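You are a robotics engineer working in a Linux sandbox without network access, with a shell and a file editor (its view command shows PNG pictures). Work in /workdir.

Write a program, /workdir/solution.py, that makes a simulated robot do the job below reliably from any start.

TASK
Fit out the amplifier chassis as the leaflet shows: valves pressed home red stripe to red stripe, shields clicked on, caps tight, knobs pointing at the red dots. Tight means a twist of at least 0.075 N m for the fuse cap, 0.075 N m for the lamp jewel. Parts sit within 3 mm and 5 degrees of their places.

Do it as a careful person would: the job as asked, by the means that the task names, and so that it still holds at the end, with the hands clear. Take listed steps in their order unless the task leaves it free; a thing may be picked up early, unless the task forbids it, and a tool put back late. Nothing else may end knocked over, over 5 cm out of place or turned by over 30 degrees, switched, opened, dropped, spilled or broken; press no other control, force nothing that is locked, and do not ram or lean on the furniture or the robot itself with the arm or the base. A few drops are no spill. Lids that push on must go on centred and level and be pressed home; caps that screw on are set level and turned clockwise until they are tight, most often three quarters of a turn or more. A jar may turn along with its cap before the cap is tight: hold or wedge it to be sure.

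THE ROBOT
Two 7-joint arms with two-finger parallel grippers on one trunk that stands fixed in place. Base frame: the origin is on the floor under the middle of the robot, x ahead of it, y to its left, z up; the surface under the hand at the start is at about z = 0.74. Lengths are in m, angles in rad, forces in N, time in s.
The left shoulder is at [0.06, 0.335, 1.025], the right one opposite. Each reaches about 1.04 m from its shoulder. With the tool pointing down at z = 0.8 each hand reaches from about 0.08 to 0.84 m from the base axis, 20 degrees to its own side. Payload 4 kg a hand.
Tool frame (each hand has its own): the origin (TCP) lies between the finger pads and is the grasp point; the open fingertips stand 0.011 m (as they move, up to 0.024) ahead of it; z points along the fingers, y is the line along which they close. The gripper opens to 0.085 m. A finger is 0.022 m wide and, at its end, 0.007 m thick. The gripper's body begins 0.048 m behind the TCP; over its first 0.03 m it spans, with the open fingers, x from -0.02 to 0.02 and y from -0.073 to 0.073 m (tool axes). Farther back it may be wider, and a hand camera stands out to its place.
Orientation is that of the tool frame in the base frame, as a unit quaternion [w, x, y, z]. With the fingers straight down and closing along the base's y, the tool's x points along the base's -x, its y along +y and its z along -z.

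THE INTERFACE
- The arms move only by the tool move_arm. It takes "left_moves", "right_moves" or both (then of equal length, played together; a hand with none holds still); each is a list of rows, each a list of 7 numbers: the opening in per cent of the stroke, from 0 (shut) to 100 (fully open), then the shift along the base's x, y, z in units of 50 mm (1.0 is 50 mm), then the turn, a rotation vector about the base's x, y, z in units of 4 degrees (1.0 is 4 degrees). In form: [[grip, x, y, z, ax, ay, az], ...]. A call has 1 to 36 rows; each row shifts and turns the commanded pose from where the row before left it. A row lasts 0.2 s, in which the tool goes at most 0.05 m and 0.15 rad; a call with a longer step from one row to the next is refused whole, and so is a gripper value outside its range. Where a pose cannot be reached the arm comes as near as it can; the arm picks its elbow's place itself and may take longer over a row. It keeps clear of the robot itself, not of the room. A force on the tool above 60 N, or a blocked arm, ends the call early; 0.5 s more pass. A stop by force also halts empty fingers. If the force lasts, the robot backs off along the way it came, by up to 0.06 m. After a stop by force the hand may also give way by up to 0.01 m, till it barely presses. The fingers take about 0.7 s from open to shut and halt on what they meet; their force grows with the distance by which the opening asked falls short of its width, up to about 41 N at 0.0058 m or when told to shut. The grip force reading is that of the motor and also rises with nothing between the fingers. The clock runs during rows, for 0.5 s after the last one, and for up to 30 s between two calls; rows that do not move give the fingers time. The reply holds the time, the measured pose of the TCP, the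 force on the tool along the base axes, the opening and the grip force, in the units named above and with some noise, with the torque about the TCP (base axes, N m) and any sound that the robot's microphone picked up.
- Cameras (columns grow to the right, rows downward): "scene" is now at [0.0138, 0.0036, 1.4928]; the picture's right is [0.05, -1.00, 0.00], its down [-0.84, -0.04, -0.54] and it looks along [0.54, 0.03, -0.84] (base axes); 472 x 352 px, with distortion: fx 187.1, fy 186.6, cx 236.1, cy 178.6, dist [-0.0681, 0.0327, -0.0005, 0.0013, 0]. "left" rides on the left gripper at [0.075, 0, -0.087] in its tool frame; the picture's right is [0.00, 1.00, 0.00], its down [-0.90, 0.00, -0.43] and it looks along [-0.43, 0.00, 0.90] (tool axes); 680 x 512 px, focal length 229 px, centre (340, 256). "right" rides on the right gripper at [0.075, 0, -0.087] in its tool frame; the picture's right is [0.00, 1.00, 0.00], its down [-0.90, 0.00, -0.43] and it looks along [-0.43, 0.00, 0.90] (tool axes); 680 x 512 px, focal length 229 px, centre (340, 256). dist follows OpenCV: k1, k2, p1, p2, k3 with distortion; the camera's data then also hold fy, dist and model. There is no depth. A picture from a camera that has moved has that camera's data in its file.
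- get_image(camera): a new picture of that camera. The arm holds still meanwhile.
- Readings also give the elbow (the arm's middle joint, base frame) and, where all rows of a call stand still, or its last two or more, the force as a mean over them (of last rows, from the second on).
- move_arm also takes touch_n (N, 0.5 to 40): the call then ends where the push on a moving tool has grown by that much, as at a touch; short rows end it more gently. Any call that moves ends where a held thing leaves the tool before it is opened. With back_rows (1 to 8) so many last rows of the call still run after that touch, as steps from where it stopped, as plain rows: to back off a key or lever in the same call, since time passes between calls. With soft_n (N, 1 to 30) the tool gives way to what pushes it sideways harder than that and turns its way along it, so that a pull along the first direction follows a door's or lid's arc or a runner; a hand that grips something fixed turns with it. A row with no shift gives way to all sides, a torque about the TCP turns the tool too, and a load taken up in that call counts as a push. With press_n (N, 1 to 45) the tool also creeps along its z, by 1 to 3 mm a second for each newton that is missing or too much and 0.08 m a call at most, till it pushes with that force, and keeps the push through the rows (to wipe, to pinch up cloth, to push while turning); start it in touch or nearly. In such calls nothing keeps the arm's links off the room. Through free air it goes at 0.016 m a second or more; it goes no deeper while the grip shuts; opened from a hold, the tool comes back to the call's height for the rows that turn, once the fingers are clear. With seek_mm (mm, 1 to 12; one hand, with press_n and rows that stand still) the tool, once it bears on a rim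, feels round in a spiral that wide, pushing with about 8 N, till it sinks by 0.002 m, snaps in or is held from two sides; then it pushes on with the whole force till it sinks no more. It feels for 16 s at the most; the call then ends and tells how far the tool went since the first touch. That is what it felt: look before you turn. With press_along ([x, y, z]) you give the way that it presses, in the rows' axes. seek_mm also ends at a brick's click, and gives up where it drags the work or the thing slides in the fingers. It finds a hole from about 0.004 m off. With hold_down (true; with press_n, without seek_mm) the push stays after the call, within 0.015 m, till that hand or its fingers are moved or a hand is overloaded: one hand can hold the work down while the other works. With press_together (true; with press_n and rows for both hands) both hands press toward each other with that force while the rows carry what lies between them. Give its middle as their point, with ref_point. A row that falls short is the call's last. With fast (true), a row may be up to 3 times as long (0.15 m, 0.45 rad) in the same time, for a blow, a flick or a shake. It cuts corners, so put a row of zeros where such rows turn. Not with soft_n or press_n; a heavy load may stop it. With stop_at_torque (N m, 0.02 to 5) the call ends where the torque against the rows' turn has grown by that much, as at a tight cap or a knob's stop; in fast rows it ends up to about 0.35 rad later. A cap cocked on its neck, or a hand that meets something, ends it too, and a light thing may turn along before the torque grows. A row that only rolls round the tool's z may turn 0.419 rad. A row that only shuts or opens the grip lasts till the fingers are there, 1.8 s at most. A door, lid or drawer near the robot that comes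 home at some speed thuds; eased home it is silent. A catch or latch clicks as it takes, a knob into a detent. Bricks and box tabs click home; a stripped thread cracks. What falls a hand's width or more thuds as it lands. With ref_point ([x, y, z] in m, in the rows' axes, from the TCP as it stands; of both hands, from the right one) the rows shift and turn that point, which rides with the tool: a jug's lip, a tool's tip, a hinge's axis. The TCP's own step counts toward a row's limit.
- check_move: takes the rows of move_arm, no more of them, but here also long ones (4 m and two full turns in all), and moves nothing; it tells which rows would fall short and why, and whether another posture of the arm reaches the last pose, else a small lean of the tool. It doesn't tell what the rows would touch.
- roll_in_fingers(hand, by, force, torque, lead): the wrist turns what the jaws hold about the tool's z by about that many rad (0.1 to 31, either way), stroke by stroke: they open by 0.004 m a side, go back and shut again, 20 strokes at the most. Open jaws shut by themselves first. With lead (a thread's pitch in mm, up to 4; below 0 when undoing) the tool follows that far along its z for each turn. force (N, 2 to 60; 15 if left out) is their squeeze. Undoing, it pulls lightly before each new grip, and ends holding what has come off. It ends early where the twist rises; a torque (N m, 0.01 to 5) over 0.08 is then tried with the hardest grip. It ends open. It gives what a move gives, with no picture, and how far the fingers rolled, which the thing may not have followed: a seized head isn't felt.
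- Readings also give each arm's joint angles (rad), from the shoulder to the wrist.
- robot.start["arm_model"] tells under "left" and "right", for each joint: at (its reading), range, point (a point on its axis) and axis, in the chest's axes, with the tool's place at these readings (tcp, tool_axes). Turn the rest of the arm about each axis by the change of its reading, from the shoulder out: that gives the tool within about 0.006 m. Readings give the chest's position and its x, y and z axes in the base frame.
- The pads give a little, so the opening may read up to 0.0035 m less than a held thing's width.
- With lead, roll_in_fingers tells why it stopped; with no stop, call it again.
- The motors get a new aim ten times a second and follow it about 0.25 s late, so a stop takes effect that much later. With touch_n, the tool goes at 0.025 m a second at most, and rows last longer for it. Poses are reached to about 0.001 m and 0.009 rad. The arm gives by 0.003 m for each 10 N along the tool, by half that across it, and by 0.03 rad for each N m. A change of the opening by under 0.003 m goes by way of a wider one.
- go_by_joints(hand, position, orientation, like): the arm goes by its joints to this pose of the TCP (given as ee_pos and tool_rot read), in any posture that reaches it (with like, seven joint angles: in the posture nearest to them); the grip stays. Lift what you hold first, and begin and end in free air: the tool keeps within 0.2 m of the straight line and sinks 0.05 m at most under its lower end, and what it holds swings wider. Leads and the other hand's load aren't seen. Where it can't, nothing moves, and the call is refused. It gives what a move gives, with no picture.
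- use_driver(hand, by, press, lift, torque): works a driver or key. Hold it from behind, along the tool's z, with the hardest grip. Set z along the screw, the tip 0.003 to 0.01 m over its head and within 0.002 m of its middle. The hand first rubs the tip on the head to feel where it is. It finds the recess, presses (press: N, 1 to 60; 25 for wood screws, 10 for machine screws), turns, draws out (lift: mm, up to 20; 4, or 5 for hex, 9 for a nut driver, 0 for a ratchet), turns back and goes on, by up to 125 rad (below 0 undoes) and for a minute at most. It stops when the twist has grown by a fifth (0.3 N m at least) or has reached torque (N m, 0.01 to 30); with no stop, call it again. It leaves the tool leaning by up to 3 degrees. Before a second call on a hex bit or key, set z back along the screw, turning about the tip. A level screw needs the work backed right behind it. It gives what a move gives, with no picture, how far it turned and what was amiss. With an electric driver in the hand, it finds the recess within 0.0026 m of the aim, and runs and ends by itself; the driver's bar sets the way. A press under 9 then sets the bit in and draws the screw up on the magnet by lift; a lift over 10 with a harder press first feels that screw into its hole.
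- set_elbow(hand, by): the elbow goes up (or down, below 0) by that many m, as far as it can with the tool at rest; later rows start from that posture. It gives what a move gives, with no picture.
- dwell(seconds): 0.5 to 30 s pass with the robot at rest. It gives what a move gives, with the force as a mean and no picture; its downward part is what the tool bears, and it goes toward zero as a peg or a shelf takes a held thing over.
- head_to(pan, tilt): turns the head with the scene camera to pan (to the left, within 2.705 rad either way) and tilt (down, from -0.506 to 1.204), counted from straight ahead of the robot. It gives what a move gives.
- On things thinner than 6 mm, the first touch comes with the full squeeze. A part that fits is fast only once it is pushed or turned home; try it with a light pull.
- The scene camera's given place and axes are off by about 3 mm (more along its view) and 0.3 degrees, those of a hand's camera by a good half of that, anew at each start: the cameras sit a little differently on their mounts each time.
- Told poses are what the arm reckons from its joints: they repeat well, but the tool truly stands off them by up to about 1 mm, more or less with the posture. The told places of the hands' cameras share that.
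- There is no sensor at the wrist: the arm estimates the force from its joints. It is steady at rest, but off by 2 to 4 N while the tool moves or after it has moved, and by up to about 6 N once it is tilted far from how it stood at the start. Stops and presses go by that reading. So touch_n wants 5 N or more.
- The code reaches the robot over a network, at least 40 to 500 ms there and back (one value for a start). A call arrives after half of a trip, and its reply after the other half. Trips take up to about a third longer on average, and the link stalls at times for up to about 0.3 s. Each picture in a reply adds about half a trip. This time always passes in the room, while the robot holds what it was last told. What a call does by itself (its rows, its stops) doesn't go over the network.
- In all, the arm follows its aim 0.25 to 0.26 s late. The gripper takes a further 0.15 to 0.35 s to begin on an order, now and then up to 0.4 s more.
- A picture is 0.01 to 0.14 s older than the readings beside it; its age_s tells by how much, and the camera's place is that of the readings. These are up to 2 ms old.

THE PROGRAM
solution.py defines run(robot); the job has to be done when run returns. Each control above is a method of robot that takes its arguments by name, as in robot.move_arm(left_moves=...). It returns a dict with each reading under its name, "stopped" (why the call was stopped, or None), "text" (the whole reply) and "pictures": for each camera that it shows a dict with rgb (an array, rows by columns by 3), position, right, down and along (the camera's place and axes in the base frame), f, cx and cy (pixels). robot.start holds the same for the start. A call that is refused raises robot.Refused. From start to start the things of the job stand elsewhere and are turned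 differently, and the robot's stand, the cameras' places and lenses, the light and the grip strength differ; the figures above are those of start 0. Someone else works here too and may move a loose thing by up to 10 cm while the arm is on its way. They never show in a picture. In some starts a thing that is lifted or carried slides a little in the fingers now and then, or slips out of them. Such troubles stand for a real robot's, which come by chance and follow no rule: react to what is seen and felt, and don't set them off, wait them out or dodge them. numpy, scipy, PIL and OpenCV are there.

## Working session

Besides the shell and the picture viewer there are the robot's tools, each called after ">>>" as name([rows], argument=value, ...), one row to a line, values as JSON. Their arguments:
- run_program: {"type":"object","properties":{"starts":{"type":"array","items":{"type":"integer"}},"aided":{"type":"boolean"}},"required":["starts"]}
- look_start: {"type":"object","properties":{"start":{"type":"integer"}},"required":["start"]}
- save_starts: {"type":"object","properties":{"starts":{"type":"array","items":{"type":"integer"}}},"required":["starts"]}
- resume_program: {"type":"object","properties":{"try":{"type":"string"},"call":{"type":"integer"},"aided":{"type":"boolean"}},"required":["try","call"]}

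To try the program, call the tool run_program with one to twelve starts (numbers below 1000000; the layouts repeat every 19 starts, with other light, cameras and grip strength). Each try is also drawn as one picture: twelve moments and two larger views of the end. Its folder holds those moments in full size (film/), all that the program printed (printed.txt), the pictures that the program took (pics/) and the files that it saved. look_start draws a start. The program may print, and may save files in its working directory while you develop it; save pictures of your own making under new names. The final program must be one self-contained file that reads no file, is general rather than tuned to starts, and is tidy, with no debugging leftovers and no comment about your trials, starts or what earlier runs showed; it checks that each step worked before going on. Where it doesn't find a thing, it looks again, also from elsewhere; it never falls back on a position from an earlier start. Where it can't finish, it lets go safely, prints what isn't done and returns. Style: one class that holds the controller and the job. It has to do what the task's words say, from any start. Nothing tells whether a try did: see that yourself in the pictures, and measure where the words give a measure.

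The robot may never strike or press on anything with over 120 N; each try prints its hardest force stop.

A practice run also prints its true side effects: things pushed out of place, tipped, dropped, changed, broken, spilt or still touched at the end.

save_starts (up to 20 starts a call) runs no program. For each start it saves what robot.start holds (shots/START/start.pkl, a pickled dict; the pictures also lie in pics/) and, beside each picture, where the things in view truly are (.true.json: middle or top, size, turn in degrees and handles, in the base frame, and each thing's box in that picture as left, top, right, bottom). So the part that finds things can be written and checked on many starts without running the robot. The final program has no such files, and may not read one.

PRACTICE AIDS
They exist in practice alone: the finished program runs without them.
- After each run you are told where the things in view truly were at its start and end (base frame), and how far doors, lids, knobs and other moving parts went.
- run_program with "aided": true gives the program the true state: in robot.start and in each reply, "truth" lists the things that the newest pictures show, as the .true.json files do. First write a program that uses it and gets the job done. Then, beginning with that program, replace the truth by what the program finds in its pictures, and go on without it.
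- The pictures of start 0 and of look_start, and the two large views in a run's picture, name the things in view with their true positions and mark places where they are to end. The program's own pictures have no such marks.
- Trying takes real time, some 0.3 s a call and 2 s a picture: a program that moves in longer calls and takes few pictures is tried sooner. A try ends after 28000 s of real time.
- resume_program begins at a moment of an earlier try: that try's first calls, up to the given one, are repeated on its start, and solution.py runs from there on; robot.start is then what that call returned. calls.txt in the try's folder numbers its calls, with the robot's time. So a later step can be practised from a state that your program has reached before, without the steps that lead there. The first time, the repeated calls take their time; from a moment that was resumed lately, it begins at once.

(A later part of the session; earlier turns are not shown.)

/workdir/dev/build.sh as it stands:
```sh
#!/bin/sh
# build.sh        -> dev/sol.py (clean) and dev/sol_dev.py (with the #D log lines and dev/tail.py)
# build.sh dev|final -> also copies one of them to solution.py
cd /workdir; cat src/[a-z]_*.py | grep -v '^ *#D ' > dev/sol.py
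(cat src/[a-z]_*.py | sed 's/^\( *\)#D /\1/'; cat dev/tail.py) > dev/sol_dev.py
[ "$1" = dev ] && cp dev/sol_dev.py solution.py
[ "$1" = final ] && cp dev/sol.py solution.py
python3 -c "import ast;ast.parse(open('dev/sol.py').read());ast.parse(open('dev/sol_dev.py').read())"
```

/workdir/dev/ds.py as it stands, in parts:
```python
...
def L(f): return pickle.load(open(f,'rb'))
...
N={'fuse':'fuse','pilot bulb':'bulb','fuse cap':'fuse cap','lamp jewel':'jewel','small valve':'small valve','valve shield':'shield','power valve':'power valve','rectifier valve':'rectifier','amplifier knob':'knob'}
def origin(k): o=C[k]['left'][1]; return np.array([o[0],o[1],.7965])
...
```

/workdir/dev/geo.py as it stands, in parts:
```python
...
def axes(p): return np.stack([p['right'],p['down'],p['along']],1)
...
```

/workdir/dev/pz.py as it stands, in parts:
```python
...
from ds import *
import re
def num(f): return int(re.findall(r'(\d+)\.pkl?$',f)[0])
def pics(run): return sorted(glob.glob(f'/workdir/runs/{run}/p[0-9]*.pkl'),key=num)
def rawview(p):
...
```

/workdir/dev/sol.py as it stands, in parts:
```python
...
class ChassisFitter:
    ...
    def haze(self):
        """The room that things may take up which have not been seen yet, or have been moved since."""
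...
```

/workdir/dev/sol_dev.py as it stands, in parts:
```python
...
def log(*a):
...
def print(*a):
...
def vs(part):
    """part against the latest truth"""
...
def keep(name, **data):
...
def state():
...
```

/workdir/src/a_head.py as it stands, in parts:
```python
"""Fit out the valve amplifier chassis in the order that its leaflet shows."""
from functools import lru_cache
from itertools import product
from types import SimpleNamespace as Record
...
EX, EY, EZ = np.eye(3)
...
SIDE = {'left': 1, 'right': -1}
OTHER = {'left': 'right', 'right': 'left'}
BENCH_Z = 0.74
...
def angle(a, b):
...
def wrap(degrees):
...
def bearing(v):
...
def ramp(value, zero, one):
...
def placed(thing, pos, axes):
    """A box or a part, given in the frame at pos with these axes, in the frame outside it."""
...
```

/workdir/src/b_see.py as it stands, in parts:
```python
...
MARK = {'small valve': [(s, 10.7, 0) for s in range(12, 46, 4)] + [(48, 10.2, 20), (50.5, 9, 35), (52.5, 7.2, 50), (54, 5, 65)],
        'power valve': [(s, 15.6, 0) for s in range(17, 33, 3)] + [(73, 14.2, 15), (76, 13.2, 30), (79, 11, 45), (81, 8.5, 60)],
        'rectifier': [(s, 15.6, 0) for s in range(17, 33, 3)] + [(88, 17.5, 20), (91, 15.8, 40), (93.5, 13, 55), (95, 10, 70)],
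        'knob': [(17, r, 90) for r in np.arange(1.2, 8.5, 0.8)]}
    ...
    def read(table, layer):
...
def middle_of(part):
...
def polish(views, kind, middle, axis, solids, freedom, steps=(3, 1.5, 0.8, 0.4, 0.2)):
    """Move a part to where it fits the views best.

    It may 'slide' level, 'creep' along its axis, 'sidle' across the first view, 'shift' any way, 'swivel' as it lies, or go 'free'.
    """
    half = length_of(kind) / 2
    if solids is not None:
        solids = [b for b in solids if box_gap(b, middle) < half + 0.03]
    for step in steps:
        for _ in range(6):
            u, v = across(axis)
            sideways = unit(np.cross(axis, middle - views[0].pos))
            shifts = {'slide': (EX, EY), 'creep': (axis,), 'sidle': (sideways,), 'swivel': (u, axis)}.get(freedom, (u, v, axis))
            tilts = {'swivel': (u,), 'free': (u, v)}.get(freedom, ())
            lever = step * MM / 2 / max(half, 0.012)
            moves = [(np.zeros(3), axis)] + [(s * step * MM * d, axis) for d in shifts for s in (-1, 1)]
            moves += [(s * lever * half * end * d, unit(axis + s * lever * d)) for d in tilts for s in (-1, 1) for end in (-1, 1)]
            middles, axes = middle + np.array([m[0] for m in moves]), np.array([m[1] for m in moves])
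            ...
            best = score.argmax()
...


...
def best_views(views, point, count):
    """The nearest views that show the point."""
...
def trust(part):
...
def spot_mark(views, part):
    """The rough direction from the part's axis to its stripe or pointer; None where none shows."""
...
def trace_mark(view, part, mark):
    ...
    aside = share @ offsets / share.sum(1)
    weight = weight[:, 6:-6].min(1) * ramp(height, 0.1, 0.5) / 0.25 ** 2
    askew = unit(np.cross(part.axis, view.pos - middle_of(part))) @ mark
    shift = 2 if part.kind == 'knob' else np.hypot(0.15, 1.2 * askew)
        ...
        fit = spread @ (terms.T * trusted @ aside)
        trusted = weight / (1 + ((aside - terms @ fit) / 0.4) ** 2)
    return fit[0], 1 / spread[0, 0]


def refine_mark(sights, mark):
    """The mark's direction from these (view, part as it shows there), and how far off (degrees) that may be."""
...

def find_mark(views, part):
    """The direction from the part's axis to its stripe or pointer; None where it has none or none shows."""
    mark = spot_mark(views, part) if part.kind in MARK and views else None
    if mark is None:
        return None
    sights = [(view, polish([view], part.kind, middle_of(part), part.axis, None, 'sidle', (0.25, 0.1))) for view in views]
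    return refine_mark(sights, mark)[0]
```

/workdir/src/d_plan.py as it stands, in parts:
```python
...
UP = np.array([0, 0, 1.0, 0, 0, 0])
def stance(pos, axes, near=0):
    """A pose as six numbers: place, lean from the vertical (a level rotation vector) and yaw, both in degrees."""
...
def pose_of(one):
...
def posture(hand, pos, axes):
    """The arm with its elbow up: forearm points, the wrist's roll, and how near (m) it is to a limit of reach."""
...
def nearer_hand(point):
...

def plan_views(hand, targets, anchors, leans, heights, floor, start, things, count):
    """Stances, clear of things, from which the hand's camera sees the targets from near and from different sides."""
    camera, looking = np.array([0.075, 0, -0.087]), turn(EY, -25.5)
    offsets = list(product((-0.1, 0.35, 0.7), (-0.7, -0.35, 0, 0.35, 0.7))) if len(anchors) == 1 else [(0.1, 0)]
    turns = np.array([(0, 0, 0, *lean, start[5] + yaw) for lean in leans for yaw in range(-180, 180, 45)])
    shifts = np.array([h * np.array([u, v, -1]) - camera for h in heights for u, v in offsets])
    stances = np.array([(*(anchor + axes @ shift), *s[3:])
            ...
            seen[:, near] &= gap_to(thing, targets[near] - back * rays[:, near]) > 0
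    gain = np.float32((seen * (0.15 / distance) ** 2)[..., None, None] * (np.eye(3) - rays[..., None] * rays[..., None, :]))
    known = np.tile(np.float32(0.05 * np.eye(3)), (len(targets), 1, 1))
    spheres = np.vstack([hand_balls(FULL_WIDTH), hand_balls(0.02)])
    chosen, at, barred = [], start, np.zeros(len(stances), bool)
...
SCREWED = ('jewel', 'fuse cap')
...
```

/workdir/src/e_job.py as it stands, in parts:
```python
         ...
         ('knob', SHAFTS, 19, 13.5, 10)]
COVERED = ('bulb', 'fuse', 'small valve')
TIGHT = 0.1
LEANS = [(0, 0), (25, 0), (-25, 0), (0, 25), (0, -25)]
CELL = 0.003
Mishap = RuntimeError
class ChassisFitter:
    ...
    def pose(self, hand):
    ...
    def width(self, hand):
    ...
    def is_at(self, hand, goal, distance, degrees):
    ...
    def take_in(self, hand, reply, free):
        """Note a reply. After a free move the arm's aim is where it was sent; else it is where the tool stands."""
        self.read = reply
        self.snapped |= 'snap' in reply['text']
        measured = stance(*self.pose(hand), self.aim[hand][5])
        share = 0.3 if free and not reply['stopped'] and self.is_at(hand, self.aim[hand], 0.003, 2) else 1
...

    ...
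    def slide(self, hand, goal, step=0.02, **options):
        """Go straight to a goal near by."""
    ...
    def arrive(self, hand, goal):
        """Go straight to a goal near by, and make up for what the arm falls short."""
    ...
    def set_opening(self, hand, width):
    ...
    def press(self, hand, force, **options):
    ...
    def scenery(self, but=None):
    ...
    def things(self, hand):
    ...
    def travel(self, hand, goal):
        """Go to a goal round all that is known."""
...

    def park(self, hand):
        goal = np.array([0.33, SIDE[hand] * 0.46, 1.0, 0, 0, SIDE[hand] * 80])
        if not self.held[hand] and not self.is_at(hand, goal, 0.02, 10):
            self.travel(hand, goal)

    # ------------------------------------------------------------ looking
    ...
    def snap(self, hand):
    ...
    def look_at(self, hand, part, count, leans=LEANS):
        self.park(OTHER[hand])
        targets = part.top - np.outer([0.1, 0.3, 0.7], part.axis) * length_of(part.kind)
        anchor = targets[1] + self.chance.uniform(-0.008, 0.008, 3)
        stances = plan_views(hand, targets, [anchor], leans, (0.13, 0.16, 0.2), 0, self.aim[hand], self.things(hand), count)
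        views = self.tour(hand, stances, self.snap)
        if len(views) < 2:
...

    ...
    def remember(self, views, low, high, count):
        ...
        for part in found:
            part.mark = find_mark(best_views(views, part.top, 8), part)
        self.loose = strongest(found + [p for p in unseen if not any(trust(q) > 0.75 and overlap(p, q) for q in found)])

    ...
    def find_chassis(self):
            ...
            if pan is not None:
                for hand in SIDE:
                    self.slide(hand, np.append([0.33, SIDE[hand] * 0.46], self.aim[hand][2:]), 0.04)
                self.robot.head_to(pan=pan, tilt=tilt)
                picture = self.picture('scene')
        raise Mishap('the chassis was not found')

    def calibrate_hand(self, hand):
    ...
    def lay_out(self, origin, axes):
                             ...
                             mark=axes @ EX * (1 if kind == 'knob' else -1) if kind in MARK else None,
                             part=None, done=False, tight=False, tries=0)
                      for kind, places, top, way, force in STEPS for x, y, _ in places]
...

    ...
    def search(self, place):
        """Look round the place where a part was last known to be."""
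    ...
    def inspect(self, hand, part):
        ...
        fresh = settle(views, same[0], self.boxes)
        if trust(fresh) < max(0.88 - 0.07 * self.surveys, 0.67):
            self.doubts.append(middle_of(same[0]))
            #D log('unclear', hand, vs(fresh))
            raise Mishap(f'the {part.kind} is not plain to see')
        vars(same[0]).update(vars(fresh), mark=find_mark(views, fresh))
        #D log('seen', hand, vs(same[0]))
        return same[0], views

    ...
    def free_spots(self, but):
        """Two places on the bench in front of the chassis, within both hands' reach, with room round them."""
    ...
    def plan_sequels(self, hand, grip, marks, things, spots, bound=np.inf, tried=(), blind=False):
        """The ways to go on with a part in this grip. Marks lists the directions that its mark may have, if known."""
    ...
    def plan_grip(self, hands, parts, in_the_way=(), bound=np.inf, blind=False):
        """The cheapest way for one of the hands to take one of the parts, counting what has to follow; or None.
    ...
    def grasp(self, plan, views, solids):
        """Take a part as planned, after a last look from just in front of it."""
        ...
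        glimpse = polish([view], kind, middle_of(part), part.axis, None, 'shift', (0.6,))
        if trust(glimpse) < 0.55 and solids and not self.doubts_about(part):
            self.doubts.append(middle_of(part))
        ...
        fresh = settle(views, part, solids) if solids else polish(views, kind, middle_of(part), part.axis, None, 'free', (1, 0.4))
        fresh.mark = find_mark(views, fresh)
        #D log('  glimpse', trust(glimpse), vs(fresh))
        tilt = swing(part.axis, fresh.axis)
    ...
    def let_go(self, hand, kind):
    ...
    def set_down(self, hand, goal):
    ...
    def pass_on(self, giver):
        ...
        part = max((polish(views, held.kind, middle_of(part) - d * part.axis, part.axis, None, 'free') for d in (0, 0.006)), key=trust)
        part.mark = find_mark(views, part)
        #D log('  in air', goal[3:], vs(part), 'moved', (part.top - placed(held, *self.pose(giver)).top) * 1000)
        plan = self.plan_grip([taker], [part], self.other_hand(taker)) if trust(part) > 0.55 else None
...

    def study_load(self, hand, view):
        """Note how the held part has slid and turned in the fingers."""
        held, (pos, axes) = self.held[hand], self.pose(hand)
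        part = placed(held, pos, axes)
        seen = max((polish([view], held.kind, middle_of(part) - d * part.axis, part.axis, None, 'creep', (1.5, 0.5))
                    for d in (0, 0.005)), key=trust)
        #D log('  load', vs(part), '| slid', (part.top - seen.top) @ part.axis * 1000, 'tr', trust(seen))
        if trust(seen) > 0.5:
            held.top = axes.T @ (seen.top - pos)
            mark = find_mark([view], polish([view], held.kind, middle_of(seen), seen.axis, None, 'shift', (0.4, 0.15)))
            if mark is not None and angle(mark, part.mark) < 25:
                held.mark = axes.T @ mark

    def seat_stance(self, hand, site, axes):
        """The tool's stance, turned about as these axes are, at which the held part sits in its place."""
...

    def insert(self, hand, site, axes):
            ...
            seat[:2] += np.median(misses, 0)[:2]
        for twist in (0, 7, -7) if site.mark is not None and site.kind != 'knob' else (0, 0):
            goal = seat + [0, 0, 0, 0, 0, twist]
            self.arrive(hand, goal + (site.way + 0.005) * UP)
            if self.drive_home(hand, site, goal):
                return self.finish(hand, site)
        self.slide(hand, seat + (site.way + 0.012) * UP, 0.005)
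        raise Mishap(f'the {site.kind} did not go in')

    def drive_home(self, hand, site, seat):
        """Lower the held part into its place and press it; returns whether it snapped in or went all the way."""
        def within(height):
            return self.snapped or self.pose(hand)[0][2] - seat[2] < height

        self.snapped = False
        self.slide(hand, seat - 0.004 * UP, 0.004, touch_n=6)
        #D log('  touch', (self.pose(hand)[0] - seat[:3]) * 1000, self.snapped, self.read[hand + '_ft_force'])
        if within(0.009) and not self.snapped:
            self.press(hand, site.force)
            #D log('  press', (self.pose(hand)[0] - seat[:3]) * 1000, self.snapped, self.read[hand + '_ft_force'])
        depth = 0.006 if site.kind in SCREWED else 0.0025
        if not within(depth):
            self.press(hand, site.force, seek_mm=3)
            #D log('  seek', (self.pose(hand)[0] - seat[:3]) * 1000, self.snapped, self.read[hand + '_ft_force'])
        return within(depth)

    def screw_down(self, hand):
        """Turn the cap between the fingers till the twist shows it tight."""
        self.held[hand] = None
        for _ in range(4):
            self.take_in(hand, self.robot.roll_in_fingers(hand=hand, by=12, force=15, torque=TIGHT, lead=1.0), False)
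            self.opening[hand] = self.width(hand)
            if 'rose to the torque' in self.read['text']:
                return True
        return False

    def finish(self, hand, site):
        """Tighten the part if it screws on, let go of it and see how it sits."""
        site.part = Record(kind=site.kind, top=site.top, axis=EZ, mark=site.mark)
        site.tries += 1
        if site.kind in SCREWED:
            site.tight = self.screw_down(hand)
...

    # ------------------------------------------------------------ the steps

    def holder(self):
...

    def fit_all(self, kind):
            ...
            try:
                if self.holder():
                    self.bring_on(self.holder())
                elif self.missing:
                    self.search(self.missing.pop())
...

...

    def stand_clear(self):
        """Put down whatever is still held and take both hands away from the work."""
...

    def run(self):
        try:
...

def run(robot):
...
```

```bash
cd /workdir; export OMP_NUM_THREADS=1; python3 - <<'E'
def sub(f,a,b):
    s=open(f).read()
    assert s.count(a)==1,(f,a[:60],s.count(a))
    open(f,'w').write(s.replace(a,b))
B,D,J='src/b_see.py','src/d_plan.py','src/e_job.py'
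# marks: find_mark notes mark and its doubt on the part
sub(B,'''def find_mark(views, part):
    """The direction from the part's axis to its stripe or pointer; None where it has none or none shows."""
    mark = spot_mark(views, part) if part.kind in MARK and views else None
    if mark is None:
        return None
    sights = [(view, polish([view], part.kind, middle_of(part), part.axis, None, 'sidle', (0.25, 0.1))) for view in views]
    return refine_mark(sights, mark)[0]
''','''def find_mark(views, part):
    """The direction from the part's axis to its stripe or pointer (None if none shows), and how far off that may be."""
    mark = spot_mark(views, part) if part.kind in MARK and views else None
    if mark is None:
        return None, np.inf
    sights = [(view, polish([view], part.kind, middle_of(part), part.axis, None, 'sidle', (0.25, 0.1))) for view in views]
    return refine_mark(sights, mark)
''')
sub(B,'''    weight = weight[:, 6:-6].min(1) * ramp(height, 0.1, 0.5) / 0.25 ** 2
''','''    weight = weight[:, 6:-6].min(1) * ramp(height, 0.1, 0.5) / (0.12 if part.kind == 'knob' else 0.25) ** 2
''')
sub(B,"""trusted = weight / (1 + ((aside - terms @ fit) / 0.4) ** 2)
    return fit[0], 1 / spread[0, 0]""","""trusted = weight / (1 + ((aside - terms @ fit) / 0.4) ** 2)
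    return fit[0], 1 / spread[0, 0]""")
sub(B,"It may 'slide' level, 'creep' along its axis, 'sidle' across the first view, 'shift' any way, 'swivel' as it lies, or go 'free'.",
 "It may 'slide' level, 'sidle' across the first view, 'shift' any way, 'swivel' as it lies, or go 'free'.")
sub(B,"{'slide': (EX, EY), 'creep': (axis,), 'sidle'","{'slide': (EX, EY), 'sidle'")
# views
sub(D,'''def plan_views(hand, targets, anchors, leans, heights, floor, start, things, count):
    """Stances, clear of things, from which the hand's camera sees the targets from near and from different sides."""
''','''def plan_views(hand, targets, anchors, leans, heights, floor, start, things, count, valve=None):
    """Stances, clear of things, from which the hand's camera sees the targets from near and from different sides.

    If a valve is given, one of them faces its stripe.
    """
''')
sub(D,'''    turns = np.array([(0, 0, 0, *lean, start[5] + yaw) for lean in leans for yaw in range(-180, 180, 45)])
''','''    first = start[5] + ((bearing(valve.mark) - start[5]) % 45 if valve else 0)
    turns = np.array([(0, 0, 0, *lean, first + yaw) for lean in leans for yaw in range(-180, 180, 45)])
''')
sub(D,'''    gain = np.float32((seen * (0.15 / distance) ** 2)[..., None, None] * (np.eye(3) - rays[..., None] * rays[..., None, :]))
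    known = np.tile(np.float32(0.05 * np.eye(3)), (len(targets), 1, 1))
''','''    gain = np.zeros((*seen.shape, 4, 4), np.float32)
    gain[..., :3, :3] = np.eye(3) - rays[..., None] * rays[..., None, :]
    if valve:
        gain[..., 3, 3] = ramp(-rays @ valve.mark, 0.1, 0.55) / (1 + (rays @ np.cross(valve.axis, valve.mark) / 0.12) ** 2)
    gain *= (seen * (0.15 / distance) ** 2)[..., None, None]
    known = np.tile(np.float32(0.05 * np.eye(4)), (len(targets), 1, 1))
''')
# job
sub(J,"COVERED = ('bulb', 'fuse', 'small valve')\nTIGHT = 0.1\n","SILENT = ('fuse', *SCREWED)\nTIGHT = 0.1\nLEAST_TURN = 4.5\nPARK = np.array([0.36, 0.63, 0.97, 0, 0, 80])\nPARK_JOINTS = [-0.8, 0.35, 0, 1.7, 0, 1.1, 1.9]\n")
sub(J,'''        self.snapped |= 'snap' in reply['text']
''','''        for sound in re.findall(r'\\b(snap|pop)\\b', reply['text']):
            self.snapped = sound == 'snap'
''')
sub('src/a_head.py','from functools import lru_cache\n','import re\nfrom functools import lru_cache\n')
sub(J,'''    def park(self, hand):
        goal = np.array([0.33, SIDE[hand] * 0.46, 1.0, 0, 0, SIDE[hand] * 80])
        if not self.held[hand] and not self.is_at(hand, goal, 0.02, 10):
            self.travel(hand, goal)
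''','''    def is_wound(self, hand, most):
        """Whether the shoulder's joints have wandered from their usual posture."""
        _, pitch, roll = self.read[hand + '_joint angles'][:3]
        return pitch < -0.2 or abs(roll) > most

    def park(self, hand):
        """Take the hand out of the way, and bring its arm back to the usual posture."""
        goal = PARK * [1, SIDE[hand], 1, 1, 1, SIDE[hand]]
        if not self.is_at(hand, goal, 0.02, 10):
            try:
                self.travel(hand, goal)
            except Mishap:
                self.travel(hand, np.array([min(self.aim[hand][0], self.origin[0]), self.aim[hand][1], PARK[2], *self.aim[hand][3:]]))
        if self.is_wound(hand, 0.7) or not self.is_at(hand, goal, 0.02, 10):
            x, y, z, w = Rotation.from_matrix(pose_of(goal)[1]).as_quat()
            #D log('  unwind', hand, self.read[hand + '_joint angles'])
            self.take_in(hand, self.robot.go_by_joints(hand=hand, position=list(goal[:3]), orientation=[w, x, y, z],
                                                       like=PARK_JOINTS), False)
            #D log('  unwound', hand, self.read[hand + '_joint angles'])

    def make_room(self, hand):
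        """Park the other hand, unless it holds a part out to this one."""
        if not self.held[OTHER[hand]]:
            self.park(OTHER[hand])
''')
s=open(J).read().replace('        self.park(OTHER[hand])\n        targets','        self.make_room(hand)\n        targets')
s=s.replace('''        self.park(OTHER[hand])
        side''','''        self.make_room(hand)
        side''').replace('''        self.park(OTHER[hand])
        self.set_opening''','''        self.make_room(hand)
        self.set_opening''').replace('''        self.park(OTHER[hand])
        marks''','''        self.make_room(hand)
        marks''')
open(J,'w').write(s)
sub(J,'''        stances = plan_views(hand, targets, [anchor], leans, (0.13, 0.16, 0.2), 0, self.aim[hand], self.things(hand), count)
''','''        valve = part if part.mark is not None and part.kind != 'knob' else None
        stances = plan_views(hand, targets, [anchor], leans, (0.13, 0.16, 0.2), 0, self.aim[hand], self.things(hand), count, valve)
''')
sub(J,"part.mark = find_mark(best_views(views, part.top, 8), part)","part.mark, _ = find_mark(best_views(views, part.top, 8), part)")
sub(J,"part=None, done=False, tight=False, tries=0)","part=None, done=False, fast=False, turned=0, tries=0)")
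sub(J,'''        if trust(fresh) < max(0.88 - 0.07 * self.surveys, 0.67):
''','''        if trust(fresh) < 0.62 or (trust(fresh) + trust(part)) / 2 < 0.78 - 0.04 * self.surveys:
''')
sub(J,'''        vars(same[0]).update(vars(fresh), mark=find_mark(views, fresh))
        #D log('seen', hand, vs(same[0]))
''','''        vars(same[0]).update(vars(fresh), mark=find_mark(views, fresh)[0])
        #D log('seen', hand, vs(same[0]), 'sg', find_mark(views, fresh)[1], 'was', trust(part))
''')
sub(J,"if trust(glimpse) < 0.55 and solids","if trust(glimpse) < 0.45 and solids")
sub(J,"fresh.mark = find_mark(views, fresh)\n","fresh.mark, _ = find_mark(views[:-1], fresh)\n")
sub(J,"""        part.mark = find_mark(views, part)
        #D log('  in air'""","""        part.mark, _ = find_mark(views, part)
        #D log('  in air'""")
s=open(J).read()
i,j=s.index('    def study_load('),s.index('    def seat_stance(')
s=s[:i]+'''    def study_load(self, hand, view):
        """Note how the held part has turned in the fingers, if the view shows that well enough."""
        held, (pos, axes) = self.held[hand], self.pose(hand)
        part = placed(held, pos, axes)
        if part.mark is not None:
            mark, doubt = refine_mark([(view, part)], part.mark)
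            #D log('  load', vs(part), 'turned', wrap(bearing(mark) - bearing(part.mark)), 'sg', doubt)
            if doubt < 2 and angle(mark, part.mark) > (0 if held.kind == 'knob' else 4):
                held.mark = axes.T @ mark

'''+s[j:]
i,j=s.index('        for twist in (0, 7, -7)'),s.index('    # ------------------------------------------------------------ the steps')
s=s[:i]+'''        for twist in (0, 7, -7) if site.mark is not None and site.kind != 'knob' else (0, 0):
            goal = seat + [0, 0, 0, 0, 0, twist]
            self.arrive(hand, goal + (site.way + 0.009) * UP)
            if self.drive_home(hand, site, goal):
                return self.finish(hand, site)
            self.slide(hand, self.aim[hand] + (site.way + 0.004) * UP, 0.004, touch_n=30)
        raise Mishap(f'the {site.kind} did not go in')

    def drive_home(self, hand, site, seat):
        """Lower the held part into its place and press it; returns whether it snapped in or went all the way."""
        def within(height):
            return self.snapped or self.pose(hand)[0][2] - seat[2] < height

        self.snapped = False
        self.slide(hand, seat - 0.004 * UP, 0.004, touch_n=6)
        #D log('  touch', (self.pose(hand)[0] - seat[:3]) * 1000, self.snapped, self.read[hand + '_ft_force'])
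        if within(0.009) and not self.snapped:
            self.press(hand, site.force)
            #D log('  press', (self.pose(hand)[0] - seat[:3]) * 1000, self.snapped, self.read[hand + '_ft_force'])
        if not (within(0.004) if site.kind in SILENT else self.snapped):
            self.press(hand, site.force, seek_mm=3)
            #D log('  seek', (self.pose(hand)[0] - seat[:3]) * 1000, self.snapped, self.read[hand + '_ft_force'])
        return within(0.009 if site.kind in SILENT else 0.0015)

    def roll(self, hand, site, by, **options):
        """Turn a cap between the fingers along its thread, and count how far it has been turned."""
        self.held[hand] = None
        self.take_in(hand, self.robot.roll_in_fingers(hand=hand, by=by, force=15, lead=float(np.sign(by)), **options), False)
        self.opening[hand] = self.width(hand)
        site.turned += np.copysign(self.read['fingers rolled'], by)

    def screw_down(self, hand, site):
        """Turn the cap till the twist shows it tight. One that binds at once is cocked, not tight."""
        for _ in range(4):
            self.roll(hand, site, 14, torque=TIGHT)
            if 'rose to the torque' in self.read['text']:
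                return site.turned > LEAST_TURN
        return False

    def finish(self, hand, site):
        """Tighten the part if it screws on, let go of it and see how it sits."""
        site.part = Record(kind=site.kind, top=site.top, axis=EZ, mark=site.mark)
        site.tries += 1
        site.fast = self.screw_down(hand, site) if site.kind in SCREWED else site.kind == 'fuse' or self.snapped
        self.let_go(hand, site.kind)
        self.check(site, [self.snap(hand)] + self.look_at(hand, site.part, 2))

    def check(self, site, views):
        """Measure the part at a site, and note whether it sits as it should."""
        kind, middle = site.kind, middle_of(site)
        part = polish(views, kind, middle, EZ, None, 'slide', (0.8, 0.4, 0.2))
        other = max((polish(views, kind, middle + dz * EZ, EZ, None, 'free') for dz in (0.002, 0.007, 0.014)), key=trust)
        #D gain = trust(other) - trust(part)
        if trust(other) > trust(part) + (0.15 if site.fast else 0.05) and other.top[2] > site.top[2] - 0.003:
            part = other
        part.mark, doubt = find_mark(views, part)
        site.part, site.done = part, False
        #D log('check', vs(part), 'sg', doubt, 'off', (part.top - site.top) * 1000, 'other', gain, (middle_of(other) - middle) * 1000, angle(other.axis, EZ), site.fast); keep('check', site=site, **state())
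        if trust(part) < 0.45:
            site.part = None
            self.missing.append(site.top)
            return
        patience = min(site.tries - 1, 3)
        site.seated = np.linalg.norm(middle_of(part) - middle) < 0.0027 and angle(part.axis, EZ) < 4.5
        aligned = site.mark is None or part.mark is not None and angle(part.mark, site.mark) + doubt < 3.3 + 0.4 * patience
        site.done = site.seated and aligned and (site.fast or patience == 3 and kind not in SCREWED)

    def correct(self, site):
        """Take hold of a part that sits badly, and set it right in its place or lift it out for a new try."""
        plan = self.plan_grip(SIDE, [site.part])
        views = self.look_at(plan.hand if plan else nearer_hand(site.top), site.part, 3)
        self.check(site, views)
        if site.done or not site.part:
            return
        plan = self.plan_grip(SIDE, [site.part])
        if not plan:
            raise Mishap(f'no grip on the {site.kind}')
        self.snapped = site.fast
        self.grasp(plan, views, None)
        hand, near = plan.hand, np.linalg.norm(site.part.top - site.top) < 0.006
        if plan.way == 'insert' and near and site.kind not in SCREWED and (site.tries % 3 or site.seated and site.fast):
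            seat = self.seat_stance(hand, site, plan.axes)
            self.slide(hand, np.concatenate([self.aim[hand][:3] if site.seated else [*seat[:2], self.aim[hand][2]], seat[3:]]))
            if not (site.seated and self.snapped):
                self.press(hand, site.force + 4)
            return self.finish(hand, site)
        if site.turned:
            held = self.held[hand]
            self.roll(hand, site, -min(site.turned, 13) - 2)
            self.set_opening(hand, 0)
            self.held[hand], site.turned = held, 0
        site.part = None
        self.slide(hand, self.aim[hand] + (site.way + 0.012) * UP, 0.004, touch_n=35)

'''+s[j:]
open(J,'w').write(s)
sub(J,"part=None, done=False, fast=False,","part=None, done=False, seated=False, fast=False,")
sub(J,'''            try:
                if self.holder():
''','''            try:
                for hand in SIDE:
                    if self.is_wound(hand, 1.45):
                        self.park(hand)
                if self.holder():
''')
s=open(J).read()
i,j=s.index('    def stand_clear('),s.index('    def run(self)')
s=s[:i]+'''    def put_down(self, hand):
        """Stand or lay the held part on a free spot of the bench."""
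        plans = self.plan_sequels(hand, self.held[hand], None, self.scenery(), self.free_spots(None), tried=['insert', 'pass'] * 9)
        plan = min((p for p in plans if p.way in ('stand', 'lay')), key=lambda p: p.cost[0])
        self.set_down(hand, stance(plan.pos[0], plan.axes[0]))

    def lower_and_release(self, hand):
        self.slide(hand, np.concatenate([self.aim[hand][:2], [BENCH_Z], self.aim[hand][3:]]), 0.005, touch_n=5)
        self.let_go(hand, self.held[hand].kind)

    def stand_clear(self):
        """Put down whatever is still held and take both hands away from the work."""
        for hand in sorted(SIDE, key=lambda h: bool(self.held[h])):
            for release in (self.put_down, self.put_down, self.put_down, self.lower_and_release, self.lower_and_release):
                try:
                    if self.held[hand]:
                        release(hand)
                    self.park(hand)
                    break
                except (Mishap, self.robot.Refused) as trouble:
                    print(f'{hand} hand: {trouble}')

'''+s[j:]
open(J,'w').write(s)
E
grep -n "park(" src/e_job.py; grep -h "rolled" runs/015_start0/calls.txt | head -3; grep -rn "fingers rolled" --include=*.py dev | head -3; cat dev/t7.py
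```

```text
174:    def park(self, hand):
192:            self.park(OTHER[hand])
739:                        self.park(hand)
781:                    self.park(hand)
"""planning-only dry run on the stored layouts"""
from ds import *
import t3
class Fake:
    class Refused(Exception): pass
    def __init__(s,k):
        s.start=L(f'/workdir/shots/{k}/start.pkl'); s.r=dict(s.start); s.t=0
    def check_move(s,**k): return {'text':'every row is in reach'}
    def move_arm(s,left_moves=None,right_moves=None,**k):
        h,rows=('left',left_moves) if left_moves else ('right',right_moves); r=s.r=dict(s.r)
        for row in rows:
            assert np.linalg.norm(row[1:4])<=1 and np.linalg.norm(row[4:])*4<8.59,row
            w,x,y,z=r[h+'_tool_rot']; q=(Rotation.from_rotvec(np.array(row[4:])*4,degrees=True)*Rotation.from_quat([x,y,z,w])).as_quat()
            r[h+'_tool_rot']=q[[3,0,1,2]]; r[h+'_ee_pos']=np.array(r[h+'_ee_pos'])+np.array(row[1:4])*.05; r[h+'_gripper_width']=row[0]*.00085 or .02
        s.t+=.2*len(rows)+.8; r['stopped']=None; r['text']=''; return r
def prep(k):
    o,V,B,leaf,rack=t3.scene(k); F=[]
    f=ChassisFitter(Fake(k)); f.leaflet,f.rack=leaf,rack; f.lay_out(o,np.eye(3))
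    for i,g in enumerate((1,-1)):
        low=o[:2]+[-.22,min(-g*.01,g*.4)]; f.remember(V[14*i:14*i+14],low,low+[.51,.41],8)
    pickle.dump((o,leaf,rack,f.loose,f.clutter),open(f'/workdir/v/lay{k}.pk','wb'))
def load(k):
    o,leaf,rack,loose,cl=L(f'/workdir/v/lay{k}.pk'); f=ChassisFitter(Fake(k)); f.leaflet,f.rack=leaf,rack; f.lay_out(o,np.eye(3)); f.loose=loose; f.clutter=cl; f.surveys=1
    f.snap=lambda h:None; f.check_loads=lambda s:None
    return f
def dry(k):
    f=load(k); out=[]; t0=time.process_time()
    def take(plan):
        f.park(OTHER[plan.hand]); f.set_opening(plan.hand,open_width(plan.part.kind)); g=stance(plan.pos,plan.axes); f.travel(plan.hand,drawn_back(g)); f.slide(plan.hand,g); f.note_hold(plan.hand,plan.part,plan.grip)
    for kind,*_ in STEPS:
        s=''
        for it in range(14):
            try:
                h=f.holder()
                if h:
                    held=f.held[h]; f.park(OTHER[h])
                    plan=min(f.plan_sequels(h,held,None if held.mark is None else held.mark[None],f.scenery(),f.free_spots(None),tried=held.failed),key=lambda p:p.cost[0]); held.failed.append(plan.way)
                    if plan.way=='insert':
                        seat=f.seat_stance(h,plan.site,plan.axes[0]); f.travel(h,seat+(plan.site.way+.012)*UP); f.slide(h,seat); plan.site.part=Record(kind=kind,top=plan.site.top,axis=EZ); plan.site.done=True; f.let_go(h,kind); f.look_at(h,plan.site.part,2)
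                    elif plan.way=='pass':
                        g,p=f.plan_meeting(h); f.travel(h,g); le=stance(p.pos,p.axes)[3:5]; f.look_at(p.hand,p.part,3,[le,le/2,(0,0)])
                        if p.part.mark is None and kind in MARK: p.part.mark=across(p.part.axis)[0]
                        p=f.plan_grip([p.hand],[p.part],f.other_hand(p.hand)); take(p); f.let_go(h,kind); s+=f'[pass {np.round(g[3:5])} {p.grip.slant} {p.way} {p.cost:.1f}]'
                    else:
                        f.set_down(h,stance(plan.pos[0],plan.axes[0])); s+=f'[{plan.way}]'
                        if f.loose[-1].mark is None and kind in MARK: f.loose[-1].mark=across(f.loose[-1].axis)[0]
                elif f.open_sites(kind):
                    parts=sorted([p for p in f.loose if p.kind==kind and trust(p)>.7],key=lambda p:-trust(p))[:len(f.open_sites(kind))]
                    if not parts: s+=' NOPART'; break
                    t=time.process_time(); plan=f.plan_grip(SIDE,parts,blind=True); t=time.process_time()-t
                    if not plan: s+=f' NOPLAN({t:.0f}s)'; f.loose=[p for p in f.loose if p is not parts[0]]; break
                    if plan.cost>2 or plan.grip.slant or t>1: s+=f' {plan.hand[0]}{plan.grip.slant} {plan.way} {plan.cost:.1f} ({t:.0f}s)'
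                    f.look_at(plan.hand,plan.part,3); take(plan); f.loose=[p for p in f.loose if p is not plan.part]; f.slide(plan.hand,f.aim[plan.hand]+.03*UP)
                else: break
            except Mishap as e: s+=f' !{e}'
        f.held=dict.fromkeys(SIDE)
        if s: out.append(kind+':'+s)
    return f'{k} cpu {time.process_time()-t0:.0f} sim {f.robot.t:.0f} '+' | '.join(out)
if __name__=='__main__':
    from multiprocessing import Pool
    for r in Pool(2).imap(eval(sys.argv[1]),eval(sys.argv[2])):
        if r: print(r,flush=True)
```

```bash
cd /workdir; export OMP_NUM_THREADS=1 OPENBLAS_NUM_THREADS=1; python3 - <<'E'
s=open('src/e_job.py').read()
s=s.replace("""np.copysign(self.read['fingers rolled'], by)""","""np.copysign(float(re.search(r'fingers rolled: (\\S+)', self.read['text'])[1]), by)""")
open('src/e_job.py','w').write(s)
E
sh dev/build.sh dev; cd dev; cat t3.py | head -30; sed -i 's/f.park(OTHER\[plan.hand\])/f.make_room(plan.hand)/; s/f.park(OTHER\[h\])/f.make_room(h)/; s/Record(kind=kind,top=plan.site.top,axis=EZ)/Record(kind=kind,top=plan.site.top,axis=EZ,mark=plan.site.mark)/' t7.py; time python3 t7.py prep "range(19)"
```

```text
from ds import *
def mid(p): return p.top-p.axis*SHAPES[p.kind]['length']*MM/2
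I3=np.eye(3)
def scene(k):
    o=origin(k); V=sviews(k,furniture(o,I3,(100,-100),None))
    leaf=[find_leaflet_edge(V[14*i:14*i+14],o,I3,g) for i,g in enumerate((1,-1))]; rack=find_rack(V[:14],o)
    B=furniture(o,I3,leaf,rack)
    for v in V: set_depth(v,B)
    return o,V,B,leaf,rack
def run1(k):
    t0=time.time(); o,V,B,leaf,rack=scene(k); F=[]; t1=time.time()
    for i,g in enumerate((1,-1)):
        ys=sorted((o[1]-g*.01,o[1]+g*.385))
        f=find_parts(V[14*i:14*i+14],list(SHAPES),B,(o[0]-.22,ys[0],.743),(o[0]+.3,ys[1],.845),8); F+=f
        for p in f:
            if p.kind in MARK: p.mark,p.clear=find_mark(best_views(V[14*i:14*i+14],p.top,8),p)
    0 and print(k,leaf,(rack.centre-o)[:2]*1000,np.round(np.degrees(np.arctan2(rack.axes[1,0],rack.axes[0,0]))),round(t1-t0,1),round(time.time()-t1,1))
    return F
if __name__=='__main__':
    from multiprocessing import Pool
    ks=eval(sys.argv[1]); R=dict(zip(ks,Pool(2).map(run1,ks))); pickle.dump(R,open('/workdir/v/found.pk','wb'))
real	1m39.778s
user	3m8.265s
sys	0m0.627s
```

```bash
cd /workdir/dev; export OMP_NUM_THREADS=1 OPENBLAS_NUM_THREADS=1; python3 - <<'E'
from ds import *
for k in range(19):
    o,leaf,rack,loose,cl=L(f'../v/lay{k}.pk')
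    tr={}
    fp=[]
    miss=[]
    for t in T[k]:
        kind=N.get(t['name'])
        if not kind: continue
        m=[p for p in loose if p.kind==kind and np.linalg.norm(middle_of(p)-t['centre'])<0.008]
        if m: tr.setdefault(kind,[]).append(trust(m[0])); m[0].ok=1
        else: miss.append((kind,np.round((t['centre']-o)*1000),t['tilt']))
    fp=[f'{p.kind}{np.round((middle_of(p)-o)*1000)[:2]}{trust(p):.2f}' for p in loose if not hasattr(p,'ok') and p.kind!='thumb nut' and trust(p)>0.66]
    print(k,np.round(o[:2]*1000),np.round((rack.centre-o)[:2]*1000),' '.join(f'{a[:6]} {min(b):.2f}' for a,b in tr.items() if min(b)<0.85),'MISS',miss,'FP',*fp)
E
time python3 t7.py dry "range(19)"
```

```text
0 [514.   0.] [-70. 252.]  MISS [] FP bulb[-147. -393.]0.72
1 [515.  49.] [-18. 238.] small  0.60 MISS [] FP knob[-141. -290.]1.03 bulb[-38. 403.]0.76 bulb[-148. -393.]0.73
2 [416.  -1.] [ -2. 240.]  MISS [] FP knob[ -13. -277.]1.03 bulb[-148. -393.]0.71
3 [465. -49.] [-38. 234.] jewel 0.79 MISS [] FP knob[-124. -265.]1.06 bulb[-146. -393.]0.70
4 [464.  -1.] [-28. 248.]  MISS [] FP knob[-173. -264.]1.07 bulb[-146. -393.]0.74
5 [516.   0.] [-36. 232.]  MISS [] FP knob[  60. -307.]1.05 bulb[-29. 409.]0.74 bulb[-148. -394.]0.71 bulb[-71. 409.]0.69
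6 [466.  -1.] [-26. 224.]  MISS [] FP knob[ -95. -230.]1.06 bulb[-146. -393.]0.70
7 [466.   1.] [-38. 230.] bulb 0.79 MISS [] FP knob[  -4. -211.]0.96 bulb[-147. -394.]0.66
8 [415. -51.] [ -4. 240.] small  0.72 MISS [] FP bulb[-147. -393.]0.69
9 [514.  -1.] [-42. 258.]  MISS [] FP bulb[-146. -392.]0.74 fuse[-45. 388.]0.67 bulb[-86. 385.]0.67
10 [516.  -1.] [ -2. 240.]  MISS [] FP bulb[-148. -393.]0.73
11 [464. -50.] [-54. 256.]  MISS [] FP bulb[-147. -393.]0.69 fuse[-29. 401.]0.69
12 [ 464. -100.] [ -2. 240.]  MISS [] FP bulb[-146. -393.]0.68 small valve[265. 207.]0.67
13 [515.   0.] [-48. 240.] small  0.79 MISS [] FP bulb[-147. -393.]0.71
14 [516. 100.] [ -2. 240.]  MISS [] FP bulb[-148. -394.]0.76
15 [466.  -0.] [-20. 240.]  MISS [] FP knob[-132. -266.]1.04 bulb[-147. -393.]0.71 bulb[-86. 385.]0.67 fuse[-45. 388.]0.66
16 [516. 100.] [-34. 238.]  MISS [] FP knob[ -59. -197.]1.04 fuse[-48. 388.]0.67 bulb[-148. -393.]0.67
17 [615.   1.] [ -4. 240.] small  0.81 MISS [] FP knob[-105. -272.]1.11 bulb[-147. -394.]0.74
18 [664. -50.] [ -8. 246.]  MISS [] FP bulb[-148. -393.]0.70
0 cpu 9 sim 697 rectifier: !no view of the rectifier | knob: r0 stand 2.8 (1s)[stand]multiprocessing.pool.RemoteTraceback: 
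"""
Traceback (most recent call last):
  File "/workdir/dev/t7.py", line 53, in dry
    f.look_at(plan.hand,plan.part,3); take(plan); f.loose=[p for p in f.loose if p is not plan.part]; f.slide(plan.hand,f.aim[plan.hand]+.03*UP)
    ~~~~~~~~~^^^^^^^^^^^^^^^^^^^^^^^
  File "/workdir/dev/sol.py", line 1323, in look_at
    self.make_room(hand)
    ~~~~~~~~~~~~~~^^^^^^
  File "/workdir/dev/sol.py", line 1295, in make_room
    self.park(OTHER[hand])
    ~~~~~~~~~^^^^^^^^^^^^^
  File "/workdir/dev/sol.py", line 1289, in park
    self.take_in(hand, self.robot.go_by_joints(hand=hand, position=list(goal[:3]), orientation=[w, x, y, z],
                       ^^^^^^^^^^^^^^^^^^^^^^^
AttributeError: 'Fake' object has no attribute 'go_by_joints'
"""

The above exception was the direct cause of the following exception:

Traceback (most recent call last):
  File "/workdir/dev/t7.py", line 61, in <module>
    for r in Pool(2).imap(eval(sys.argv[1]),eval(sys.argv[2])):
             ~~~~~~~~~~~~^^^^^^^^^^^^^^^^^^^^^^^^^^^^^^^^^^^^^
AttributeError: 'Fake' object has no attribute 'go_by_joints'

real	0m9.691s
user	0m18.312s
sys	0m0.519s
```

```bash
cd /workdir/dev; export OMP_NUM_THREADS=1 OPENBLAS_NUM_THREADS=1; python3 - <<'E'
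s=open('t7.py').read()
s=s.replace("""    def move_arm(""","""    def go_by_joints(s,hand,position,orientation,like):
        r=s.r=dict(s.r); r[hand+'_ee_pos']=np.array(position); r[hand+'_tool_rot']=np.array(orientation); s.notes.append('JOINTS'); return r
    def move_arm(""")
s=s.replace("s.t=0\n","s.t=0; s.notes=[]\n")
s=s.replace("""    f.snap=lambda h:None;""","""    tv=f.travel
    def travel(h,g):
        a=f.aim[h].copy()
        try: tv(h,g)
        except Mishap:
            f.robot.notes.append(f'noway {h} {np.round(np.r_[(a[:3]-o)*1000,a[3:]])}->{np.round(np.r_[(g[:3]-o)*1000,g[3:]])}')
            pickle.dump(dict(hand=h,start=a,goal=g,things=f.things(h),haze=f.haze(),held=f.held[h],width=f.width(h),o=o),open(f'/workdir/v/nw{k}_{len(f.robot.notes)}.pk','wb')); raise
    f.travel=travel
    f.snap=lambda h:None;""")
s=s.replace("""+' | '.join(out)""","""+' | '.join(out)+''.join('\\n      '+n for n in f.robot.notes[:6])""")
open('t7.py','w').write(s)
E
rm -f ../v/nw*; time python3 t7.py dry "range(19)"
```

```text
0 cpu 9 sim 697 rectifier: !no view of the rectifier | knob: r0 stand 2.8 (1s)[stand]
      noway left [   0. -122.  134.    0.   -0.  421.]->[-102. -120.   66.    0.  -25.  540.]
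1 cpu 9 sim 690 small valve: NOPART | knob: r0 stand 2.8 (1s)[stand]
      JOINTS
      JOINTS
      JOINTS
      JOINTS
      JOINTS
      noway right [-134.  -18.   12.   -0.  -25.   55.]->[-212. -127.  -18.   25.    0. -215.]
2 cpu 23 sim 768 bulb: r65 lay 11.2 (1s)[lay] l90 pass 5.7 (0s)[pass [-45.  11.] 0 insert 2.6] | power valve: l20 insert 2.5 (1s) | rectifier: l90 pass 5.7 (1s)[pass [-45.  11.] 0 insert 1.1]
      JOINTS
      JOINTS
      JOINTS
      JOINTS
      JOINTS
      JOINTS
3 cpu 17 sim 823 bulb: r90 lay 9.5 (0s)[lay] r90 pass 5.2 (0s)[pass [45. 11.] 0 insert 2.7] | jewel: l45 stand 4.2 (1s)[stand] | rectifier: l90 pass 3.8 (0s)[pass [-45.  11.] 0 insert 0.9]
4 cpu 7 sim 725 jewel: !no way there[stand]
      JOINTS
      JOINTS
      JOINTS
      JOINTS
      JOINTS
      JOINTS
5 cpu 10 sim 751 power valve: l90 pass 4.2 (0s)[pass [-45.   0.] 0 insert 1.4] | rectifier: l90 pass 6.0 (0s)[pass [-45.  11.] 0 insert 0.8]
6 cpu 9 sim 707 shield: !no way there[stand]
      JOINTS
      JOINTS
      JOINTS
      JOINTS
      JOINTS
      JOINTS
7 cpu 507 sim 897 bulb: l90 lay 11.3 (0s)[lay] r90 pass 5.2 (0s)[pass [45. 11.] 0 insert 2.7] | power valve: l65 pass 5.1 (6s)[pass [-44.  10.] 20 pass 7.8][pass [25.  0.] 90 pass 4.6][pass [-20.  -0.] 45 pass 7.2] !no view of the power valve !no view of the power valve !no view of the power valve !no view of the power valve !no view of the power valve !no view of the power valve !no view of the power valve !no view of the power valve | rectifier: l90 pass 3.8 (1s)[pass [-45.  11.] 0 insert 1.1]
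      JOINTS
      JOINTS
      JOINTS
      JOINTS
      JOINTS
      JOINTS
8 cpu 14 sim 747 jewel: r20 stand 3.4 (1s)[stand] | small valve: r90 pass 4.6 (0s)[pass [45. 11.] 0 insert 1.2] | knob: r20 stand 3.6 (1s)[stand]
      JOINTS
      JOINTS
      JOINTS
      JOINTS
      JOINTS
      JOINTS
9 cpu 7 sim 669 shield: !no way there[stand]
      JOINTS
      JOINTS
      JOINTS
      JOINTS
      JOINTS
      JOINTS
10 cpu 7 sim 608 small valve: NOPLAN(1s) | rectifier: !no view of the rectifier
      noway left [   0. -122.  134.   -0.   -0.   56.]->[-101. -120.   66.    0.  -25.  180.]
11 cpu 9 sim 734 small valve: r45 stand 3.9 (1s)[stand] | knob: r0 insert 2.3 (0s)
      JOINTS
      JOINTS
      JOINTS
      JOINTS
      JOINTS
      JOINTS
12 cpu 13 sim 778 small valve: l20 insert 1.9 (2s)[stand] l20 insert 2.6 (1s)[stand] | shield: r20 insert 2.5 (1s) | knob: r20 insert 2.9 (1s)
      noway right [  74. -306.   28.  -25.   -0.  -45.]->[  -6. -238.    1.    0.  -25.   90.]
      JOINTS
      JOINTS
      JOINTS
      JOINTS
      JOINTS
13 cpu 9 sim 652 bulb: NOPLAN(0s) | small valve: l90 pass 4.7 (0s)[pass [-45.   0.] 0 insert 1.4] | rectifier: !no view of the rectifier
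      JOINTS
      JOINTS
      JOINTS
      JOINTS
      JOINTS
      JOINTS
14 cpu 9 sim 685 rectifier: l20 insert 2.8 (0s)
15 cpu 9 sim 737 shield: !no way there[stand]
      JOINTS
      JOINTS
      JOINTS
      JOINTS
      JOINTS
      JOINTS
16 cpu 9 sim 744 shield: !no way there[stand] | rectifier: l90 pass 4.1 (0s)[pass [-45.  11.] 0 insert 0.8]
      JOINTS
      JOINTS
      JOINTS
      JOINTS
      JOINTS
      JOINTS
17 cpu 11 sim 691 bulb: r0 insert 5.1 (1s) | small valve: l20 insert 2.7 (2s) | shield: r20 insert 2.5 (0s) | power valve: l20 insert 2.5 (0s) | rectifier: l20 insert 2.4 (0s)
      JOINTS
      JOINTS
      JOINTS
      JOINTS
      JOINTS
      JOINTS
18 cpu 8 sim 655 fuse: r20 insert 3.2 (0s) | shield: r20 insert 2.5 (1s) r20 insert 2.5 (0s) | power valve: l20 insert 2.2 (1s) l20 insert 2.3 (0s) | rectifier: l20 insert 2.8 (0s)
      noway right [-102. -186.   -0.   25.    0. -290.]->[-199. -225.  -18.    0.  -25. -425.]
      JOINTS
      JOINTS
      JOINTS
      JOINTS
      JOINTS
real	9m10.562s
user	10m48.369s
sys	0m49.599s
```

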